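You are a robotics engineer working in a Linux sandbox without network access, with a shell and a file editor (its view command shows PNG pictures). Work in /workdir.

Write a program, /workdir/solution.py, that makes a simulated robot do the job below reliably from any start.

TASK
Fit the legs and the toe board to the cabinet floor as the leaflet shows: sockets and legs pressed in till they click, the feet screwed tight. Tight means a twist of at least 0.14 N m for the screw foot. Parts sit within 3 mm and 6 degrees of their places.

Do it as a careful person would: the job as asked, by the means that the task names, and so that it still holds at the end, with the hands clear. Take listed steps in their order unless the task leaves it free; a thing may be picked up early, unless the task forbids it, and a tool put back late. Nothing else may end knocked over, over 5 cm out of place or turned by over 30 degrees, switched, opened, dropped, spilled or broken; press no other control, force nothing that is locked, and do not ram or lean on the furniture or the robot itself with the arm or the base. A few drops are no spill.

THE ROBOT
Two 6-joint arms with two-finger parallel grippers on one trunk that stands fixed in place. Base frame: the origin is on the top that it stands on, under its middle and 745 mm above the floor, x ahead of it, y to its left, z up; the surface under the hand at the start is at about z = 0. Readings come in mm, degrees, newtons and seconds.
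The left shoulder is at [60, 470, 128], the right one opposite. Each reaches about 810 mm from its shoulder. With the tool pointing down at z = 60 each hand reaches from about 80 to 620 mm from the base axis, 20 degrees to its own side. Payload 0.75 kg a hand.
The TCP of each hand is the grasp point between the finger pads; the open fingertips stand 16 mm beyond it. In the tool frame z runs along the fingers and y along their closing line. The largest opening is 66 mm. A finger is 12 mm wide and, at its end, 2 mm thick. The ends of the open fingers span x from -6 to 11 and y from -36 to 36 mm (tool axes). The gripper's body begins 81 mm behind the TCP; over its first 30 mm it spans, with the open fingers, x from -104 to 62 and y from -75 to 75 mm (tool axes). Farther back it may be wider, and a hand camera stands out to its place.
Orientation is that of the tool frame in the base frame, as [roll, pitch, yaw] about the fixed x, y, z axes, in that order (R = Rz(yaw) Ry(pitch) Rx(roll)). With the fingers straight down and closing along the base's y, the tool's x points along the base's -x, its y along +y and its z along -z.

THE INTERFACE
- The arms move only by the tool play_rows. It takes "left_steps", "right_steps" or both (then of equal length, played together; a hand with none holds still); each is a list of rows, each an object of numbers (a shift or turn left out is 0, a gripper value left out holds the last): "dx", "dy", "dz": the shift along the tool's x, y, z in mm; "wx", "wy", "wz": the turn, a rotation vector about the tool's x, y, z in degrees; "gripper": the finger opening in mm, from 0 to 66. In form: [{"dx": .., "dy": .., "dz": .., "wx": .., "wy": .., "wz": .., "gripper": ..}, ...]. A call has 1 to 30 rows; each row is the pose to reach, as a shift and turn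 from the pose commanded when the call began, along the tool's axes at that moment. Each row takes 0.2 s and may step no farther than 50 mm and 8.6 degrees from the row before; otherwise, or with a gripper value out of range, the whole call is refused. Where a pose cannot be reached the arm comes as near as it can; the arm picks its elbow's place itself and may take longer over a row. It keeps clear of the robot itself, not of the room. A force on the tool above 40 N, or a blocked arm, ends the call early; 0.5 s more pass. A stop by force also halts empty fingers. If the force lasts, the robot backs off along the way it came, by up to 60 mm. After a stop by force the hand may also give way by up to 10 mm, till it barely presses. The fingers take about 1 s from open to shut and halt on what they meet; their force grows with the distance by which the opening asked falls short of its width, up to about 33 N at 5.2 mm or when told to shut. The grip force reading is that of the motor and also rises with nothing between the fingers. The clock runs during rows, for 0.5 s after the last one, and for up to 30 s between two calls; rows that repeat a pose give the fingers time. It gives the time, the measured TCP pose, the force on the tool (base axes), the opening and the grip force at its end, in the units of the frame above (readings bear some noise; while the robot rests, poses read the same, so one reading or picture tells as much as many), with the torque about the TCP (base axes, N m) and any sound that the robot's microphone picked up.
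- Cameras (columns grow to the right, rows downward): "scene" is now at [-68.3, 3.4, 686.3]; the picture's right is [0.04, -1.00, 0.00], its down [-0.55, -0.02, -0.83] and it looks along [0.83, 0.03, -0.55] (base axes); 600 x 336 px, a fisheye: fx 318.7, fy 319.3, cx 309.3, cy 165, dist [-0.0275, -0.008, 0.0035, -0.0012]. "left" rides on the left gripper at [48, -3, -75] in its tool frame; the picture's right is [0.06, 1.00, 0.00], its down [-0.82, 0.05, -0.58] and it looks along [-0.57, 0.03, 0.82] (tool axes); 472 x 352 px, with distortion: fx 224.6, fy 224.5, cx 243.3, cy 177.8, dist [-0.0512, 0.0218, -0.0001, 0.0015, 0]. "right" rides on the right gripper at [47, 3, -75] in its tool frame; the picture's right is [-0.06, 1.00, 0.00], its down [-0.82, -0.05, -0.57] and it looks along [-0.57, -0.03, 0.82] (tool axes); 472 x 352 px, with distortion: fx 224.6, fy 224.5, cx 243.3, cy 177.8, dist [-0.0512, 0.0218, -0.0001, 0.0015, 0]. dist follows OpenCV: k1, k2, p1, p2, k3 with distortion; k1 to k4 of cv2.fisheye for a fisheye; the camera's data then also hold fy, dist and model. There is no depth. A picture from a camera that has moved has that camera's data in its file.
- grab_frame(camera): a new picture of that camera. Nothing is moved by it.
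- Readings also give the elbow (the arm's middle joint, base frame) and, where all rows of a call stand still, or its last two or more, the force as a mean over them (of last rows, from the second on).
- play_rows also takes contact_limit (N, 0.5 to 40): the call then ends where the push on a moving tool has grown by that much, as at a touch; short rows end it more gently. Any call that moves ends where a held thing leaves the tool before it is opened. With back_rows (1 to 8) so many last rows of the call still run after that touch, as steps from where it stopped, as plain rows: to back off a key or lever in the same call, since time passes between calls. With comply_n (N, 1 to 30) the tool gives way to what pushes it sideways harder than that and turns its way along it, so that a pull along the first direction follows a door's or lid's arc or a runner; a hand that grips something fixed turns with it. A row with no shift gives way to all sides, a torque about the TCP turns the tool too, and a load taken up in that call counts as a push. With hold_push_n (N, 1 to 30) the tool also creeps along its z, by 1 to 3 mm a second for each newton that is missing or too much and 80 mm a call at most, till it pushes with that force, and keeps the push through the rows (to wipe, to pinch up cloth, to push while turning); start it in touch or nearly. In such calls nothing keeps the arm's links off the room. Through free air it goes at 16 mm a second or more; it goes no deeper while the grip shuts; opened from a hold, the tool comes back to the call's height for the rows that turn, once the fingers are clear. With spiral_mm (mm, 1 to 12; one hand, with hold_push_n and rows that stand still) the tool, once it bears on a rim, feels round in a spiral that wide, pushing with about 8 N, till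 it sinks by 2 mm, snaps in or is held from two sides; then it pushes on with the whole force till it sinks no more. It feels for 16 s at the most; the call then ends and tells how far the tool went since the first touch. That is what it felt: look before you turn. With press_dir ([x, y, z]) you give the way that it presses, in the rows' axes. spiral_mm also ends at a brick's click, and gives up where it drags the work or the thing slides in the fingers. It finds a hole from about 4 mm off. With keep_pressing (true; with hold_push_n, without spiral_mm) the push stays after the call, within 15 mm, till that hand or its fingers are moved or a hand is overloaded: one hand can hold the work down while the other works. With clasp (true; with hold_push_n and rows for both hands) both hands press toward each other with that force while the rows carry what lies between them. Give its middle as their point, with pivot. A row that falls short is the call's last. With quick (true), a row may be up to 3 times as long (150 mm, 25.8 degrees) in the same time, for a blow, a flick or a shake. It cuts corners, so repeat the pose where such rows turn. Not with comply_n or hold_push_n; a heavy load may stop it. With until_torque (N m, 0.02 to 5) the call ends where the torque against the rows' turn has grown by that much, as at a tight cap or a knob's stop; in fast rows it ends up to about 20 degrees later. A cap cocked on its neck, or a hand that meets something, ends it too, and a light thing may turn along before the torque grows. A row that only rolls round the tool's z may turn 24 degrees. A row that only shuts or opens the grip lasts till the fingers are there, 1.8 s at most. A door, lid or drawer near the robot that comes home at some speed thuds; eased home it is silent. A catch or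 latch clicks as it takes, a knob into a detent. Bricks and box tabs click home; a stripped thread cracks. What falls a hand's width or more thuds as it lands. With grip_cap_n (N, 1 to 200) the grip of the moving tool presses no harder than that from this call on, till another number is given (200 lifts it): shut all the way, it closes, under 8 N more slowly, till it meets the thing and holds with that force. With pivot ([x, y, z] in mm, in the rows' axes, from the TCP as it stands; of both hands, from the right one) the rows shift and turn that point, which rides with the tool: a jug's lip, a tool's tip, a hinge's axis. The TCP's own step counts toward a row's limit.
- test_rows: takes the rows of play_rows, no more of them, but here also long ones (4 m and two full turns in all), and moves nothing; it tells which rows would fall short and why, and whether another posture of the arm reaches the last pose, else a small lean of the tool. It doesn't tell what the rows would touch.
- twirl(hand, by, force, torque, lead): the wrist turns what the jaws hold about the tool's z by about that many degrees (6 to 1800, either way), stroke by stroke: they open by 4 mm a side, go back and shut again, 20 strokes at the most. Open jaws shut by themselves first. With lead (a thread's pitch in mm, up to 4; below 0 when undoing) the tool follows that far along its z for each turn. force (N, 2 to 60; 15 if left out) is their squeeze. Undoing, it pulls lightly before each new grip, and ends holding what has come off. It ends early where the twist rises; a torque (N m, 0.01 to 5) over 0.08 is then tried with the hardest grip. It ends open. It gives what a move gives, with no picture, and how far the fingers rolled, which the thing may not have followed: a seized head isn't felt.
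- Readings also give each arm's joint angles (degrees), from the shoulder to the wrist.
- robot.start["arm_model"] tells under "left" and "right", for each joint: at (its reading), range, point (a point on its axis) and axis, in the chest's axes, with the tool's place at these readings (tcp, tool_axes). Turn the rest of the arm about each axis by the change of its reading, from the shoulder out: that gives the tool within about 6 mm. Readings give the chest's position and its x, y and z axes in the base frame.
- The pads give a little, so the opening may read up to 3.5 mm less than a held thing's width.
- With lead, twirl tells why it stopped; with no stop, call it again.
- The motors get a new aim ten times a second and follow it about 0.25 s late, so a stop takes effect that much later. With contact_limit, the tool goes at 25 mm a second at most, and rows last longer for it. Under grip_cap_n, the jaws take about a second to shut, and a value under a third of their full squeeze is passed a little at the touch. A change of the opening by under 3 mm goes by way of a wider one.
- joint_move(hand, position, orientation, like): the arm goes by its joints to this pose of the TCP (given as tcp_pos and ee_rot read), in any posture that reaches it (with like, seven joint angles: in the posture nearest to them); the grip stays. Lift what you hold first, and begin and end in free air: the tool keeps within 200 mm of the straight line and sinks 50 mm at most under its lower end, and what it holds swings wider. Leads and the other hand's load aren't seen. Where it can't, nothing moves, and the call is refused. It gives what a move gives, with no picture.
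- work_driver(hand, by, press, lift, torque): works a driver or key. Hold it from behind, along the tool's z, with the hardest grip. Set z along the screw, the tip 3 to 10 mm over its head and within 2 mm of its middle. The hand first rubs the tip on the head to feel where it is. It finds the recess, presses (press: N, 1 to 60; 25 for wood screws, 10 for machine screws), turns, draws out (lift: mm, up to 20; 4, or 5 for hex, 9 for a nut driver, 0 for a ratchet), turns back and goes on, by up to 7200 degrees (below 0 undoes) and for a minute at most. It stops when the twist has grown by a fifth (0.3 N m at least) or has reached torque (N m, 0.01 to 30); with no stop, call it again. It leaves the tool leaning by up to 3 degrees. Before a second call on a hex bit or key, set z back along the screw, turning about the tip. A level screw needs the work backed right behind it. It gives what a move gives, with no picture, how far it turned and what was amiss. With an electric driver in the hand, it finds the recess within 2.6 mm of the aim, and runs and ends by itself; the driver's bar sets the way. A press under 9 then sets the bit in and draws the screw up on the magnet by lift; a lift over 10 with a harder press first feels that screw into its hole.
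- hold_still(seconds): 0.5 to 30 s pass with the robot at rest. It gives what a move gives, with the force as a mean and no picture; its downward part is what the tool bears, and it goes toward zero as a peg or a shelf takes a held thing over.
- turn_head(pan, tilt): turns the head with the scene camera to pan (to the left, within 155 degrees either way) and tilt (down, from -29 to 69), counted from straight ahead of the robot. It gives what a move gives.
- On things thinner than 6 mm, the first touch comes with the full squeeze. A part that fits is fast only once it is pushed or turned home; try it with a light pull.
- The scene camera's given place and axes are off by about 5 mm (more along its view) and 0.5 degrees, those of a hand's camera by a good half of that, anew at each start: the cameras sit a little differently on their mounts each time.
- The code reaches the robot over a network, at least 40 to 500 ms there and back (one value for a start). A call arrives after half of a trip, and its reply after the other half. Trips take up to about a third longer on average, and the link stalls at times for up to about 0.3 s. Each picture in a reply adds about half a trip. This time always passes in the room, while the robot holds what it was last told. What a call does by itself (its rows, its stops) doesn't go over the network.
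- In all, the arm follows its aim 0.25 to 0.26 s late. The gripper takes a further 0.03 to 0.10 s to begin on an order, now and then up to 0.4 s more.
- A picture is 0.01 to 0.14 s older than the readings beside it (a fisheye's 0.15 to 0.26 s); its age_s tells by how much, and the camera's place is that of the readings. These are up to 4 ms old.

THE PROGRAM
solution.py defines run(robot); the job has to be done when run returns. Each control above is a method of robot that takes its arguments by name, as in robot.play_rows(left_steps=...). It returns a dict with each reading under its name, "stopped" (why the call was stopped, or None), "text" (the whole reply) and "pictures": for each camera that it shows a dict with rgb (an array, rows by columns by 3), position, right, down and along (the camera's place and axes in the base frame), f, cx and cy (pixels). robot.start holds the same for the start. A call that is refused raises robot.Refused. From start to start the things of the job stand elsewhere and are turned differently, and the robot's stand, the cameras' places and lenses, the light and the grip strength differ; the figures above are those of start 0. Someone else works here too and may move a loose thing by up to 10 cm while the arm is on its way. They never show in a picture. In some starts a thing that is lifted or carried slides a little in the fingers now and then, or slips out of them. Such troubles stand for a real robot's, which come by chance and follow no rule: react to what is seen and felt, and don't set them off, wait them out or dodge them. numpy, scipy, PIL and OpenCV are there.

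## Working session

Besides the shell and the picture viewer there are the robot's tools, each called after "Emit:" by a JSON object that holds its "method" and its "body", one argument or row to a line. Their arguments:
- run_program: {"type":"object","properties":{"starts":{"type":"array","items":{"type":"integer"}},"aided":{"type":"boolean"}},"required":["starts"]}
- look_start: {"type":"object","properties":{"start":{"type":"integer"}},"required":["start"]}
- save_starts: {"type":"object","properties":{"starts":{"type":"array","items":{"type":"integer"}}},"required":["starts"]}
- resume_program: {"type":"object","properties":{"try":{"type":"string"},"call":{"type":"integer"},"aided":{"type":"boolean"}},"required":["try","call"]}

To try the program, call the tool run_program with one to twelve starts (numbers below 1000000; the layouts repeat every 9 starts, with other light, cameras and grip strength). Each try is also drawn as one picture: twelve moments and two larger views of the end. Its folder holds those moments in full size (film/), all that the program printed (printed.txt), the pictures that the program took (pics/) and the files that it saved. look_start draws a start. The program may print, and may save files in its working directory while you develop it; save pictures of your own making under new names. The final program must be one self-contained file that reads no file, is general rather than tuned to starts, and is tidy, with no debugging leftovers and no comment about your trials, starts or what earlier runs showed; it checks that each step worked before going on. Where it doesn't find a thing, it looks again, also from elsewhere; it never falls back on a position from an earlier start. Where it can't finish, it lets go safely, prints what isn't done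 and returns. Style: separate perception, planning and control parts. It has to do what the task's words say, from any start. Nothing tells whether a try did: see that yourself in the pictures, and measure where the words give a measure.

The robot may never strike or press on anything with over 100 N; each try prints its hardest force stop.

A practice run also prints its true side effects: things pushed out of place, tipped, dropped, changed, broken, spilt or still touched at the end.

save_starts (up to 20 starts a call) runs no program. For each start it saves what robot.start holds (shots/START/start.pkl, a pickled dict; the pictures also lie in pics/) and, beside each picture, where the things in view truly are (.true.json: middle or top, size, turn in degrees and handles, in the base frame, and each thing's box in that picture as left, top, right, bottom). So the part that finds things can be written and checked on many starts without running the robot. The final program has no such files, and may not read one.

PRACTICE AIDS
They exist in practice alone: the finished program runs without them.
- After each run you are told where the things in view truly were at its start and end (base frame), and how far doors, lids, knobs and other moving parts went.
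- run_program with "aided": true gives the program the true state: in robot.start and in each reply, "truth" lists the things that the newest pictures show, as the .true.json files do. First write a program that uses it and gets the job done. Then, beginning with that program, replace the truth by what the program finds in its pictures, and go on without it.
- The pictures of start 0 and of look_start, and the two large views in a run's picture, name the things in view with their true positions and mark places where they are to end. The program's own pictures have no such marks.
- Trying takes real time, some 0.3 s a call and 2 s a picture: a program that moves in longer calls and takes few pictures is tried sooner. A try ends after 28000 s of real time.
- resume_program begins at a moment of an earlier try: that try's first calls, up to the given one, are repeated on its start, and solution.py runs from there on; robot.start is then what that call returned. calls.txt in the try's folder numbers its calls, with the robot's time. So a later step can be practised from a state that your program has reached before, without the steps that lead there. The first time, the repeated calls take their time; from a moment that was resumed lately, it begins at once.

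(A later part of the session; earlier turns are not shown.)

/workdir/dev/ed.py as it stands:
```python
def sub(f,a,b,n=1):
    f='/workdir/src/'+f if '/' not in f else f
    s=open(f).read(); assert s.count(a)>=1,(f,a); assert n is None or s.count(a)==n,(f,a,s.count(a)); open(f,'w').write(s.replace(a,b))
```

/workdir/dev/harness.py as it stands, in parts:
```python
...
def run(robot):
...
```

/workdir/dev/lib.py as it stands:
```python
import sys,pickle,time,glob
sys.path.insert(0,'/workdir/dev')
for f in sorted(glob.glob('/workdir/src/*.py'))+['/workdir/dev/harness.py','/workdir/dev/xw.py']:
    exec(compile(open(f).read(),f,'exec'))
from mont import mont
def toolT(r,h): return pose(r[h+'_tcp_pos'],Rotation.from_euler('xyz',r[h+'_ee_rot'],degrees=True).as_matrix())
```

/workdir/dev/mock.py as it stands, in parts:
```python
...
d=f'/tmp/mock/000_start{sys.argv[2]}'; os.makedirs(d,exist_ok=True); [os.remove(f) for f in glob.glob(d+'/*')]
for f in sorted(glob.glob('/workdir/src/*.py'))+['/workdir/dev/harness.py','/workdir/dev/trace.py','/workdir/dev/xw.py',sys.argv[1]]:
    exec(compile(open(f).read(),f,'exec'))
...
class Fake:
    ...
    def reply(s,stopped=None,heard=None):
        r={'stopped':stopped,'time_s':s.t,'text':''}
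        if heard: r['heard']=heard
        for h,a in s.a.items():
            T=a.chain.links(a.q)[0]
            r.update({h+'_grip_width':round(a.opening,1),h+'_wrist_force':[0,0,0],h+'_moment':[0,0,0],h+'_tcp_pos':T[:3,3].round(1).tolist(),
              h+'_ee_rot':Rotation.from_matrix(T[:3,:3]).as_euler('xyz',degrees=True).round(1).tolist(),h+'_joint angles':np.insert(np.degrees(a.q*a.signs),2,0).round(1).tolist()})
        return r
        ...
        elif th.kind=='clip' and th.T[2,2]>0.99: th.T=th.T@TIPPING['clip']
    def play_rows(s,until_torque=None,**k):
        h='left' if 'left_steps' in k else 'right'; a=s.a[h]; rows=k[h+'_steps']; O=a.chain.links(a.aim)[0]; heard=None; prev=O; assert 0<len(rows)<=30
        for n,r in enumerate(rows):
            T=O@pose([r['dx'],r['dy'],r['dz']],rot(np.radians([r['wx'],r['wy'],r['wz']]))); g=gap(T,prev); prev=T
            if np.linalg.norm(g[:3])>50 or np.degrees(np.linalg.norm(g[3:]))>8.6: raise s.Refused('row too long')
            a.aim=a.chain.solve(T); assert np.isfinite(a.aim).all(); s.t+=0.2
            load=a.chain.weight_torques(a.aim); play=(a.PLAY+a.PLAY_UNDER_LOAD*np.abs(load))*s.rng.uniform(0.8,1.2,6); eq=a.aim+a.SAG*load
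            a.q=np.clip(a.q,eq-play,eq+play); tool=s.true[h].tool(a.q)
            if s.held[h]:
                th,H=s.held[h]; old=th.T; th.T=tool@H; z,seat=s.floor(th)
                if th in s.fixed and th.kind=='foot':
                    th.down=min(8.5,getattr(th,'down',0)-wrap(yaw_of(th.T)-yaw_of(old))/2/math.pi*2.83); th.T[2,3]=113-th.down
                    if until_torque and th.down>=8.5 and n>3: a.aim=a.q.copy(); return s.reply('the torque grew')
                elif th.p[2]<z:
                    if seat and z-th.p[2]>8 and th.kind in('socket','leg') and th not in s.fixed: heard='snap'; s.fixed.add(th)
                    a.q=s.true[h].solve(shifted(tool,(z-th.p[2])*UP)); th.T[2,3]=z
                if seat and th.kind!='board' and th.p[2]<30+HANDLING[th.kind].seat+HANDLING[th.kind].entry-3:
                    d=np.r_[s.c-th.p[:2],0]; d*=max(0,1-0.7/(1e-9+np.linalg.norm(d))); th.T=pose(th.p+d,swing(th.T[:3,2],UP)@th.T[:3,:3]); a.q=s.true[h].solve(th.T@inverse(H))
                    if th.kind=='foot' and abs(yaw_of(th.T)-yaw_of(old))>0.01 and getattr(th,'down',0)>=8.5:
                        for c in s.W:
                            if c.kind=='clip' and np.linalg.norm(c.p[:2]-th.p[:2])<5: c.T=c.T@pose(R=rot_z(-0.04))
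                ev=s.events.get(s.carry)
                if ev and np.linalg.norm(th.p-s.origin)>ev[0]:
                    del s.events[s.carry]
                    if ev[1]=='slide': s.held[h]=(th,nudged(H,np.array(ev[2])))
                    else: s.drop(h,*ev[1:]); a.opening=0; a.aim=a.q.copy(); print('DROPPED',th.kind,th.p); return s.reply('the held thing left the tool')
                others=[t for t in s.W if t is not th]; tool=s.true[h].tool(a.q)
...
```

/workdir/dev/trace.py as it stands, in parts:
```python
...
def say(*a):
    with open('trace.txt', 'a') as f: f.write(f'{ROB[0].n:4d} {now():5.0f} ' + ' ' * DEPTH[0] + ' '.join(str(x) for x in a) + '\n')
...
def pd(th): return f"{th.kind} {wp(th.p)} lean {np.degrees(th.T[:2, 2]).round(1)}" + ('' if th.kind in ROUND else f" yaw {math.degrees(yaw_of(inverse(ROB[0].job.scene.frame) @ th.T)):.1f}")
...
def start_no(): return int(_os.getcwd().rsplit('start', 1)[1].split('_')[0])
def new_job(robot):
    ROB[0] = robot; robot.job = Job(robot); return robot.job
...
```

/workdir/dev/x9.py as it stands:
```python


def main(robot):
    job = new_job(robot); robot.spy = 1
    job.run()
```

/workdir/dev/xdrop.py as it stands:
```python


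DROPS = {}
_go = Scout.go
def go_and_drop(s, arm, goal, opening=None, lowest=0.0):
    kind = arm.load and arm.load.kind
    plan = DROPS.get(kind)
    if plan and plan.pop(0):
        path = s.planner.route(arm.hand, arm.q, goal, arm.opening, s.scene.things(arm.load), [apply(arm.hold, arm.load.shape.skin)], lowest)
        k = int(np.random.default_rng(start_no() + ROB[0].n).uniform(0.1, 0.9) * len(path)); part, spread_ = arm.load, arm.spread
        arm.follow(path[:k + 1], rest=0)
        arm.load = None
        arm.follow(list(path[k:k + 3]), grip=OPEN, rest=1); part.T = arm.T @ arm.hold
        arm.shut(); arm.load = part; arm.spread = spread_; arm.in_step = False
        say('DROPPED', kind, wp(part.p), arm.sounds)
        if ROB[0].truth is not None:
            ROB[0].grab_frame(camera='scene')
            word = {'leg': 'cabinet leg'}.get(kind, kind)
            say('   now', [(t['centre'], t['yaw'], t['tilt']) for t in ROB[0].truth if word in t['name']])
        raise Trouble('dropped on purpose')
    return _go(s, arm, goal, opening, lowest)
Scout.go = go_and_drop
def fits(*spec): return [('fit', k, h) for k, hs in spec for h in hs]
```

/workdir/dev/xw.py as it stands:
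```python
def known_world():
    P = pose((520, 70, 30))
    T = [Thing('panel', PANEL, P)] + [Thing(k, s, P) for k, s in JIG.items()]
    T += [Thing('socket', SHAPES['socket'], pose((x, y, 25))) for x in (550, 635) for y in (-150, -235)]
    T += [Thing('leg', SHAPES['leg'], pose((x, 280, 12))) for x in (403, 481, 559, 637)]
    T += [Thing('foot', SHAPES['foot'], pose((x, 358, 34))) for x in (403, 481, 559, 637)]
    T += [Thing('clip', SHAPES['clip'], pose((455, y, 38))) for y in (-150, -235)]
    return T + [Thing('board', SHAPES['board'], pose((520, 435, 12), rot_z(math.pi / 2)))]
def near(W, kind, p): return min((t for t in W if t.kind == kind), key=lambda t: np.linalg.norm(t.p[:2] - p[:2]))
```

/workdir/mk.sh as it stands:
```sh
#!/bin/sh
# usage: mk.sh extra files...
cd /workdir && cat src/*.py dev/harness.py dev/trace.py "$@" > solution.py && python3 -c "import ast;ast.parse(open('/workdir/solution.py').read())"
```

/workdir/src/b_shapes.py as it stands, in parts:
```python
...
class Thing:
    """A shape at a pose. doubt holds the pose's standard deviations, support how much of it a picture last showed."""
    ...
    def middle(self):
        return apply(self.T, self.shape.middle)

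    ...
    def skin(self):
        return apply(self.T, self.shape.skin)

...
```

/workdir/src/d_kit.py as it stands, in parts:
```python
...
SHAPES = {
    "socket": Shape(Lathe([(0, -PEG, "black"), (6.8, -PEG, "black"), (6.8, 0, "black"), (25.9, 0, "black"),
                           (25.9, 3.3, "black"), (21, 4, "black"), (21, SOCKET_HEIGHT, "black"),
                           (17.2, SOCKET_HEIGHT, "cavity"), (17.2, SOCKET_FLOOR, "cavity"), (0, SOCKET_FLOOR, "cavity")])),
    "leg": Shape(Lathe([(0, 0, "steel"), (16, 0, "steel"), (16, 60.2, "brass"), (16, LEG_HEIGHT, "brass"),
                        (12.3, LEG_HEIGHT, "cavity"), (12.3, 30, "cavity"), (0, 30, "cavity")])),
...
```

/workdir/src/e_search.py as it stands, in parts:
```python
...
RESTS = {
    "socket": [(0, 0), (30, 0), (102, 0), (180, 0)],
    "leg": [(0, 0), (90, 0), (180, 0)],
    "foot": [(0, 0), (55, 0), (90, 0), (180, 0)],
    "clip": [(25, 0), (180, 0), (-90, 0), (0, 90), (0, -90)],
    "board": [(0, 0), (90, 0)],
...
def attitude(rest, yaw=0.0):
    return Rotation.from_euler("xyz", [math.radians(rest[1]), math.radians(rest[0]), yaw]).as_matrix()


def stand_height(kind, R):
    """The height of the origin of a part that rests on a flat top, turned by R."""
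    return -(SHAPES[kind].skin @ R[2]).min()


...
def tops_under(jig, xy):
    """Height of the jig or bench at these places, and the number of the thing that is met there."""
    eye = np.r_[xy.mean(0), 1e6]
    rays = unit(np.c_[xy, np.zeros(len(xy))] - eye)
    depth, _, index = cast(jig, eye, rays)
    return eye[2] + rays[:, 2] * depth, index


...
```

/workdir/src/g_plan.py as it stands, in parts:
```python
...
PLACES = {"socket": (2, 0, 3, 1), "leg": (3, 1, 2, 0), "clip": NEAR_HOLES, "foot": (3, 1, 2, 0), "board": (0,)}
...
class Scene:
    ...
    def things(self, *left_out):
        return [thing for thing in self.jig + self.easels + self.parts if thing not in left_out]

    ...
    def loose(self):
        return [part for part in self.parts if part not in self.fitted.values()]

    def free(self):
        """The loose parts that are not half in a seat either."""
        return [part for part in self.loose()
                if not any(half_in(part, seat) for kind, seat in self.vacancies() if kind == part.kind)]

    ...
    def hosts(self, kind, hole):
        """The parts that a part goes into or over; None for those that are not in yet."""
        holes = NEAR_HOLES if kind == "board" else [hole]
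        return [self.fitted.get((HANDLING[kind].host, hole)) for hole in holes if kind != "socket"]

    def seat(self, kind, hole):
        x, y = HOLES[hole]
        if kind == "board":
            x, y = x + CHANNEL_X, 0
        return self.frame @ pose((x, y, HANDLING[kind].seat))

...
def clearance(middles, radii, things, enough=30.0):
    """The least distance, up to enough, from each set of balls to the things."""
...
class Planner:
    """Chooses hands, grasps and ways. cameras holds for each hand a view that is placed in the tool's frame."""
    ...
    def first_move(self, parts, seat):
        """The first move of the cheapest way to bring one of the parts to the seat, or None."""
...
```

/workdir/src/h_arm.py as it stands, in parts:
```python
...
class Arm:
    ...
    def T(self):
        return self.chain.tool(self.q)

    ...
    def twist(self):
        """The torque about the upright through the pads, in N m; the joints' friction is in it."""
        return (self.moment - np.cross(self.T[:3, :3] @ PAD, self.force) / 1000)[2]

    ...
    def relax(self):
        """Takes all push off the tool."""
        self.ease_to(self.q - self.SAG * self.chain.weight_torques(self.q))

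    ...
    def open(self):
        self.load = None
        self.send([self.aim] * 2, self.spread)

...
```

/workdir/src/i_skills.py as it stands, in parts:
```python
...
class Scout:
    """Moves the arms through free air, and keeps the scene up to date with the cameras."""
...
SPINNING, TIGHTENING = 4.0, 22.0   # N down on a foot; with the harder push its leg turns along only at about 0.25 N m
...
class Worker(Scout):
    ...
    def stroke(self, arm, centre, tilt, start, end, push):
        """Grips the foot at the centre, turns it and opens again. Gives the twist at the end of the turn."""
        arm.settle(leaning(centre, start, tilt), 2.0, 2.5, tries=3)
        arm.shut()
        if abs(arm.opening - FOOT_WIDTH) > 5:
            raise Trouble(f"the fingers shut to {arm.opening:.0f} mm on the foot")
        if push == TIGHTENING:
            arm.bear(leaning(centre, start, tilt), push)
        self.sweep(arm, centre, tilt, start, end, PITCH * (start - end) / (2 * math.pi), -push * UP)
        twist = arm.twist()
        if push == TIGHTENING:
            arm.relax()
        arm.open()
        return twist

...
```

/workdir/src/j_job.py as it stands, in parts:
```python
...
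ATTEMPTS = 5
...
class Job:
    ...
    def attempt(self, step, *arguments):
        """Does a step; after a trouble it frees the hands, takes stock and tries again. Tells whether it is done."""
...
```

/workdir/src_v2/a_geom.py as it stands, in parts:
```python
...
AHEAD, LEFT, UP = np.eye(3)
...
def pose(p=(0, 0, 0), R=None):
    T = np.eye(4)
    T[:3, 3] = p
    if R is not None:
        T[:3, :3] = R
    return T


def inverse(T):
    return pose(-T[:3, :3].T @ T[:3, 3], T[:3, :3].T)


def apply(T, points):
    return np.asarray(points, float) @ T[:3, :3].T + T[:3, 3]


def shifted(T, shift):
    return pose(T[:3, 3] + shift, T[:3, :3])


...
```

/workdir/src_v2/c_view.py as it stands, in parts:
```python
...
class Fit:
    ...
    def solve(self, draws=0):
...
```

```bash
cd /workdir; python3 - <<'E'
import sys; sys.path.insert(0,'/workdir/dev')
from ed import sub
sub('i_skills.py','''        twist = arm.twist()
        if push == TIGHTENING:
            arm.relax()
''','''        twist = arm.twist()
        arm.relax()
''')
f='/workdir/dev/mock.py'
sub(f,"def play_rows(s,until_torque=None,**k):","def play_rows(s,**k):")
sub(f,"                    if until_torque and th.down>=8.5 and n>3: a.aim=a.q.copy(); return s.reply('the torque grew')\n","                    a.q=s.true[h].solve(th.T@inverse(H))\n")
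sub(f,"h+'_moment':[0,0,0]","h+'_moment':[0,0,0.15*bool(s.held[h] and getattr(s.held[h][0],'down',0)>=8.5)]")
E
cd dev; export OMP_NUM_THREADS=1 OPENBLAS_NUM_THREADS=1; time python3 mock.py /workdir/dev/x9.py 6 | tail; grep -E "stroke>|slide|regard>|!!|reseat" /tmp/mock/000_start6/trace.txt | tail -32 | cut -c1-170
```

```text
done: sockets, legs, clips, feet and toe board are fitted
cpu 69 time 1618.6000000001134 calls 750
END [('so', 604, -35, 30), ('so', 475, -36, 30), ('so', 604, 175, 30), ('so', 474, 175, 30), ('le', 474, 175, 34), ('le', 604, 175, 34), ('le', 604, -35, 34), ('le', 475, -36, 34), ('fo', 474, 175, 105), ('fo', 605, 176, 105), ('fo', 474, -35, 104), ('fo', 604, -35, 104), ('cl', 475, 176, 56), ('cl', 474, -35, 56), ('bo', 430, 71, 33)]
 545  1155   stroke> [ 42.   1. -94.  95.] push 4.0 twist 0.00 miss [-0.2  1.  -0.6] []
 550  1169   stroke> [ 42.   1. -94.  95.] push 4.0 twist 0.00 miss [-0.1  1.2 -0.9] []
 555  1182   stroke> [ 42.   1. -94.  95.] push 4.0 twist 0.00 miss [-0.3  0.9 -1.9] []
 560  1195   stroke> [ 42.   1. -94.  95.] push 4.0 twist 0.00 miss [-0.1  0.5 -0.9] []
 565  1208   stroke> [ 42.   1. -94.  95.] push 4.0 twist 0.00 miss [-0.4  0.8 -2.3] []
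 570  1221   stroke> [ 42.  -4. -94.  90.] push 4.0 twist 0.00 miss [-0.1  0.3  1. ] []
 577  1234   stroke> [ 42. -34. -94.  60.] push 22.0 twist 0.15 miss [-0.2  0.7  0.5] []leg -30 foot-leg -30 leg-soc -60 clip nan foot [605.0, 176.0, 102.0]
 584  1247   stroke> [ 42. -34. -94.  60.] push 22.0 twist 0.15 miss [-0.   0.4 -0.3] []leg -30 foot-leg -91 leg-soc -60 clip nan foot [605.0, 176.0, 102.0]
 591  1260   stroke> [ 42. -34. -94.  60.] push 22.0 twist 0.00 miss [ 0.   0.4 -0.6] []leg -30 foot-leg -151 leg-soc -60 clip nan foot [605.0, 176.0, 102.0]
 598  1273   stroke> [ 42. -34. -94.  60.] push 22.0 twist 0.15 miss [-0.1  0.2  0. ] []leg -30 foot-leg 149 leg-soc -60 clip nan foot [605.0, 176.0, 102.0]
 605  1287   stroke> [ 42. -34. -94.  60.] push 22.0 twist 0.15 miss [-0.2  0.3 -0.3] []leg -30 foot-leg 89 leg-soc -60 clip nan foot [605.0, 176.0, 102.0]
 634  1356   stroke> [   0.  129. -196.  325.] push 4.0 twist 0.00 miss [ 0.  -0.1 -2.6] []
 641  1382   stroke> [   0.  129. -196.  325.] push 4.0 twist 0.00 miss [ 0.2  0.1 -1.6] []
 648  1409   stroke> [   0.  129. -196.  325.] push 4.0 twist 0.00 miss [-0.1  0.1 -2.4] []
 653  1420   stroke> [   0. -131. -196.   65.] push 4.0 twist 0.00 miss [-0.6  0.5 -0.6] []
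 660  1433   stroke> [   0. -136. -196.   60.] push 22.0 twist 0.15 miss [-0.6  0.2 -1.2] []leg 0 foot-leg -60 leg-soc -80 clip -7 foot [474.0, 175.0, 102.0]
 667  1446   stroke> [   0. -136. -196.   60.] push 22.0 twist 0.15 miss [-0.5  0.3 -0.8] []leg 0 foot-leg -120 leg-soc -80 clip -25 foot [474.0, 175.0, 102.0]
 674  1460   stroke> [   0. -136. -196.   60.] push 22.0 twist 0.00 miss [-0.5  0.5 -0.7] []leg 0 foot-leg -180 leg-soc -80 clip -43 foot [474.0, 175.0, 102.0]
 681  1473   stroke> [   0. -136. -196.   60.] push 22.0 twist 0.15 miss [-0.6  0.1 -0.3] []leg 0 foot-leg 120 leg-soc -80 clip -62 foot [474.0, 175.0, 102.0]
 688  1486   stroke> [   0. -136. -196.   60.] push 22.0 twist 0.00 miss [-0.6  0.1  0.5] []leg 0 foot-leg 60 leg-soc -80 clip -80 foot [474.0, 175.0, 102.0]
 693  1497   regard> clip [475.  174.4  56.1] lean [-0.2  0.4] yaw -80.5 0.93 est-true [ 0.4 -0.1  0. ] true [472.0, 190.0, 49.0] y-80 t0
 693  1497   reseat clip [475.  174.4  56.1] lean [-0.2  0.4] yaw -80.5
 706  1524   regard> clip [474.7 175.7  56. ] lean [-0.1 -0. ] yaw 0.4 0.92 est-true [-0.1 -0.4 -0. ] true [459.0, 176.0, 49.0] y0 t0
 708  1528   regard> clip [474.6 -35.1  56. ] lean [-0.2  0.1] yaw -43.5 0.89 est-true [ 0.2 -0.2 -0. ] true [463.0, -24.0, 49.0] y-43 t0
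 708  1528   reseat clip [474.6 -35.1  56. ] lean [-0.2  0.1] yaw -43.5
 721  1558   regard> clip [474.2 -35.3  56.2] lean [0.  0.2] yaw -0.0 0.90 est-true [-0.6 -0.3  0.2] true [459.0, -35.0, 49.0] y0 t0
 734  1589   slide_in> board [430.   70.3  45.2] lean [ 0.1 -0. ] yaw -0.1
 741  1600  regard> foot [604.3 -35.1 104.5] lean [ 0.2 -0. ] 0.61 est-true [ 0.3 -0.1  0.1] true [604.0, -35.0, 102.0] y176 t0
 743  1605  regard> foot [474.5 -35.2 104.5] lean [ 0.5 -0.3] 0.85 est-true [ 0.5 -0.2  0.1] true [474.0, -35.0, 102.0] y168 t0
 745  1609  regard> foot [605.  175.8 104.7] lean [-0.  -0.1] 0.84 est-true [ 0.  -0.2  0.3] true [605.0, 176.0, 102.0] y59 t0
 747  1611  regard> foot [474.5 175.3 104.9] lean [0.1 0.2] 0.88 est-true [0.5 0.3 0.5] true [474.0, 175.0, 102.0] y60 t0
 749  1614  regard> board [430.3  71.   33.1] lean [0.1 0.1] yaw -0.2 0.94 est-true [0.3 0.1 0.1] true [430.0, 71.0, 73.0] y0 t0
real	1m9.339s
user	1m8.119s
sys	0m0.821s
```

```bash
cd /workdir; cat > dev/x11.py <<'E'


class Dice:
    def __init__(s, p, skip=0): s.p, s.rng, s.last, s.skip = p, np.random.default_rng(start_no()), 0, skip
    def __bool__(s): return True
    def pop(s, i):
        hit = s.last <= 0 and s.rng.random() < s.p; s.last = int(s.rng.choice([0, 2, 4])) if hit else s.last - 1
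        return hit
_next = Planner.next_move
def next_fallen(s, kind, seat):
    fallen = [p for p in s.scene.free() if p.kind == kind and id(p) not in s.first and not getattr(p, 'hopeless', 0)]
    move = s.first_move(fallen, seat) if fallen else None
    if fallen and not move:
        say('HOPELESS', [pd(p) + f' z{p.T[2, 2]:.2f}' for p in fallen])
        for p in fallen: p.hopeless = 1
    return move or _next(s, kind, seat)
def main(robot):
    global ATTEMPTS
    job = new_job(robot); robot.spy = 1
    n = start_no() // 9 - 30
    if n < 4:
        return job.run()
    robot.limit = 1500; ATTEMPTS = 9
    kind = ('socket', 'leg', 'foot', 'clip')[n % 4]
    job.attempt(job.prepare); job.prepare = lambda: None
    job.planner.keep = list(job.scene.parts); job.planner.first = {id(p) for p in job.scene.parts}; Planner.next_move = next_fallen
    DROPS[kind] = Dice(0.6)
    holes = (1, 0) if kind == 'clip' else (3, 0, 1, 2) if n < 8 else (2, 1, 0, 3)
    kinds = {'socket': ['socket'], 'leg': ['socket', 'leg'], 'foot': ['socket', 'leg', 'foot'], 'clip': ['socket', 'leg', 'clip']}[kind]
    steps = [('fit', k, h) for h in holes for k in kinds]
    for verb, k, h in steps:
        print(k, h, job.attempt(job.fit, k, h) if all(job.scene.hosts(k, h)) else 'no host', round(robot.t))
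    job.attempt(job.stand_clear)
E
sed -i 's/^def checkpoint(robot, obj, tag=.*$/&\n    if callable(getattr(obj, "__dict__", {}).get("prepare")): return/' dev/harness.py; grep -n -A3 "^def checkpoint" dev/harness.py
cd dev; export OMP_NUM_THREADS=1 OPENBLAS_NUM_THREADS=1; (timeout 250 python3 mock.py /workdir/dev/x11.py 317 | tail -12 & timeout 250 python3 mock.py /workdir/dev/x11.py 336 | tail -12; wait)
```

```text
36:def checkpoint(robot, obj, tag=''):
37-    if callable(getattr(obj, "__dict__", {}).get("prepare")): return
38-    with open(f'state_{robot.n}.pkl', 'wb') as f: _P(f).dump((robot.n, obj))
39-def restore(robot, fn):
Traceback (most recent call last):
  File "/workdir/dev/harness.py", line 58, in run
    main(rec)
    ~~~~^^^^^
  File "/workdir/dev/x11.py", line 27, in main
    DROPS[kind] = Dice(0.6)
    ^^^^^
NameError: name 'DROPS' is not defined

cpu 5 time 47.20000000000008 calls 27
END [('so', 550, -150, 25), ('so', 550, -235, 25), ('so', 635, -150, 25), ('so', 635, -235, 25), ('le', 403, 280, 12), ('le', 481, 280, 12), ('le', 559, 280, 12), ('le', 637, 280, 12), ('fo', 403, 358, 34), ('fo', 481, 358, 34), ('fo', 559, 358, 34), ('fo', 637, 358, 34), ('cl', 455, -150, 38), ('cl', 455, -235, 38), ('bo', 520, 435, 12)]
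Traceback (most recent call last):
  File "/workdir/dev/harness.py", line 58, in run
    main(rec)
    ~~~~^^^^^
  File "/workdir/dev/x11.py", line 27, in main
    DROPS[kind] = Dice(0.6)
    ^^^^^
NameError: name 'DROPS' is not defined

cpu 5 time 47.400000000000084 calls 27
END [('so', 550, -150, 25), ('so', 550, -235, 25), ('so', 635, -150, 25), ('so', 635, -235, 25), ('le', 403, 280, 12), ('le', 481, 280, 12), ('le', 559, 280, 12), ('le', 637, 280, 12), ('fo', 403, 358, 34), ('fo', 481, 358, 34), ('fo', 559, 358, 34), ('fo', 637, 358, 34), ('cl', 455, -150, 38), ('cl', 455, -235, 38), ('bo', 520, 435, 12)]
```

```bash
cd /workdir/dev; export OMP_NUM_THREADS=1 OPENBLAS_NUM_THREADS=1; cat xdrop.py x11.py > /tmp/x.py; (timeout 400 python3 mock.py /tmp/x.py 317 | tail -32 | cut -c1-150 > /tmp/a.txt & timeout 400 python3 mock.py /tmp/x.py 336 | tail -32 | cut -c1-150 > /tmp/b.txt; wait); cat /tmp/a.txt /tmp/b.txt | uniq -c
```

```text
      1 socket 3 True 74
      1 leg 3 True 111
      1 socket 0 True 179
      1 trouble: dropped on purpose
      1 leg 0 True 239
      1 socket 1 True 270
      1 leg 1 True 305
      1 socket 2 True 373
      1 trouble: dropped on purpose
      1 leg 2 True 435
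      1 cpu 30 time 439.99999999999227 calls 233
      1 END [('so', 604, 175, 30), ('so', 475, -36, 30), ('so', 604, -35, 30), ('so', 474, 175, 30), ('le', 474, 175, 34), ('le', 604, 175, 34), ('le', 605, -
      1 socket 1 True 76
      1 leg 1 True 112
      1 clip 1 True 147
      1 socket 0 True 207
      1 leg 0 True 235
      1 trouble: dropped on purpose
      8 trouble: no clip can be brought to its place
      1 clip 0 False 296
      1 cpu 155 time 296.19999999999646 calls 172
      1 END [('so', 550, -150, 25), ('so', 475, -36, 30), ('so', 474, 175, 30), ('so', 635, -235, 25), ('le', 403, 280, 12), ('le', 481, 280, 12), ('le', 474,
```

```bash
cd /workdir/dev; grep -A22 DROPPED /tmp/mock/000_start336/trace.txt | cut -c1-200 | head -40
```

```text
 138   258   DROPPED clip [486.6 -34.9 173.3] []
 139   258      now [([459.0, -35.0, 49.0], 0, 0), ([481.0, -95.0, 30.0], 12, 25)]
 139   258  !! put_down Trouble dropped on purpose
 139   258 free_hand right clip [486.6 -34.9 173.3] lean [-6.4 -6.2] yaw 17.6 w 0
 143   264 resync> True
 147   271  find> ['easel [177.2  24.8   0. ] lean [ 0. -0.] yaw -0.0 z1.00 sup 0.96']
 147   271 glance> easel [(array([177.2,  24.8,   0. ]), np.float64(0.96))] missing {'clip': 1}
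 147   271 find> ['clip [504.6 -92.4  21.2] lean [23.8  4.4] yaw 10.7 z0.91 sup 0.73']
 147   271 examine [487.6 -95.6  21.5]
 149   276  look> r [-0.  -0.  -0.1 -0.   0.  -0. ] sup 0.89/539 
 149   276  find> ['clip [502.5 -89.3  21.3] lean [23.7  5.1] yaw 12.3 z0.91 sup 0.48']
 149   276    second opinion clip [497.8 -90.8  29.5] lean [23.7  5.2] yaw 12.3 0.94 est-true [-0.   0.5 -0.1] true [481.0, -95.0, 30.0] y12 t25
 149   276 examine> missing {} last clip [497.8 -90.8  29.5] lean [23.7  5.2] yaw 12.3 0.94 est-true [-0.   0.5 -0.1] true [481.0, -95.0, 30.0] y12 t25
 149   276 fit ==== clip 0
 149   276  HOPELESS ['clip [497.8 -90.8  29.5] lean [23.7  5.2] yaw 12.3 z0.91']
 149   276 !! fit Trouble no clip can be brought to its place
 149   276 free_hand right None w 66.0
 154   285  find> ['easel [177.2  25.    0. ] lean [ 0. -0.] yaw 0.0 z1.00 sup 0.96']
 154   285 glance> easel [(array([177.2,  25. ,   0. ]), np.float64(0.96))] missing {}
 154   285 find> []
 154   285 fit ==== clip 0
 154   285 !! fit Trouble no clip can be brought to its place
 157   287  find> ['easel [177.3  25.    0. ] lean [ 0. -0.] yaw -0.0 z1.00 sup 0.96']
```

```bash
cd /workdir; cat dev/xw.py; ./mk.sh dev/xdrop.py dev/x11.py; cp -r src /tmp/src_b; cat > dev/t48.py <<'E'
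exec(open('lib.py').read())
ST=pickle.load(open('../shots/0/start.pkl','rb'))
class R: start=ST
def scene_for(kind,hole,ey):
    w=Scout(R); sc=w.scene; W=known_world(); sc.jig=W[:8]; sc.parts=W[8:]; sc.easels=[Thing('easel',SHAPES['easel'],pose((175,ey,0)))]
    for k in ('socket','leg','clip','foot'):
        for h in PLACES[k]:
            p=[p for p in sc.loose() if p.kind==k][0]
            if (k,h)==(kind,hole): sc.parts.remove(p); return w,p
            p.T=sc.seat(k,h) if k!='foot' else shifted(sc.seat(k,h),-8.5*UP); sc.fitted[k,h]=p
def sample(seed):
    rng=np.random.default_rng(seed); kind=('socket','leg','clip','foot')[seed%4]; hole=int(rng.choice(PLACES[kind]))
    w,p=scene_for(kind,hole,rng.choice([25,58,20,-11,61,123,187,137,172])); sc=w.scene
    src=p.p[:2].copy(); rest=RESTS[kind][rng.integers(len(RESTS[kind]))]
    while True:
        xy=src+(sc.seat(kind,hole)[:2,3]-src)*rng.random()+rng.normal(size=2)*55; Rr=attitude(rest,rng.uniform(0,6.28))
        T=pose((*xy,0),Rr); top=tops_under(sc.jig,apply(T,p.shape.middle)[None,:2])[0][0]
        if not np.isfinite(top): continue
        p.T=pose((*xy,top+stand_height(kind,Rr)),Rr)
        low=p.skin[p.skin[:,2]<top+1.5]
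        if clearance(p.skin+0.3*UP,0,sc.things())>-0.1 and np.ptp(tops_under(sc.jig,low[:,:2])[0])<1: break
    sc.parts.append(p); return w,p,kind,hole,rest
if __name__=='__main__' and len(sys.argv)>1:
  for seed in range(int(sys.argv[1]),int(sys.argv[2])):
    w,p,kind,hole,rest=sample(seed); t=time.process_time(); seat=w.scene.seat(kind,hole)
    m=w.planner.first_move([p],seat)
    print(seed,kind,hole,rest,p.middle.round(),'HOPELESS' if m is None else f'{m.hand} {m.cost:.1f} last {m.last}',f'{time.process_time()-t:.1f}s',flush=True)
E
cd dev; export OMP_NUM_THREADS=1 OPENBLAS_NUM_THREADS=1; nohup python3 t48.py 0 200 > /tmp/hope.txt 2>&1 &
sleep 20; cat /tmp/hope.txt
```

```text
def known_world():
    P = pose((520, 70, 30))
    T = [Thing('panel', PANEL, P)] + [Thing(k, s, P) for k, s in JIG.items()]
    T += [Thing('socket', SHAPES['socket'], pose((x, y, 25))) for x in (550, 635) for y in (-150, -235)]
    T += [Thing('leg', SHAPES['leg'], pose((x, 280, 12))) for x in (403, 481, 559, 637)]
    T += [Thing('foot', SHAPES['foot'], pose((x, 358, 34))) for x in (403, 481, 559, 637)]
    T += [Thing('clip', SHAPES['clip'], pose((455, y, 38))) for y in (-150, -235)]
    return T + [Thing('board', SHAPES['board'], pose((520, 435, 12), rot_z(math.pi / 2)))]
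def near(W, kind, p): return min((t for t in W if t.kind == kind), key=lambda t: np.linalg.norm(t.p[:2] - p[:2]))
0 socket 1 (102, 0) [ 597. -155.   50.] right 8.4 last False 3.0s
1 leg 1 (180, 0) [408. 284.  46.] left 6.6 last False 2.2s
2 clip 1 (25, 0) [516. -10.  40.] HOPELESS 7.1s
3 foot 0 (0, 0) [554. 271.  29.] left 1.1 last True 0.3s
4 socket 3 (180, 0) [ 619. -146.   44.] right 11.5 last False 2.9s
5 leg 2 (0, 0) [606. 288.  46.] left 0.7 last True 0.1s
```

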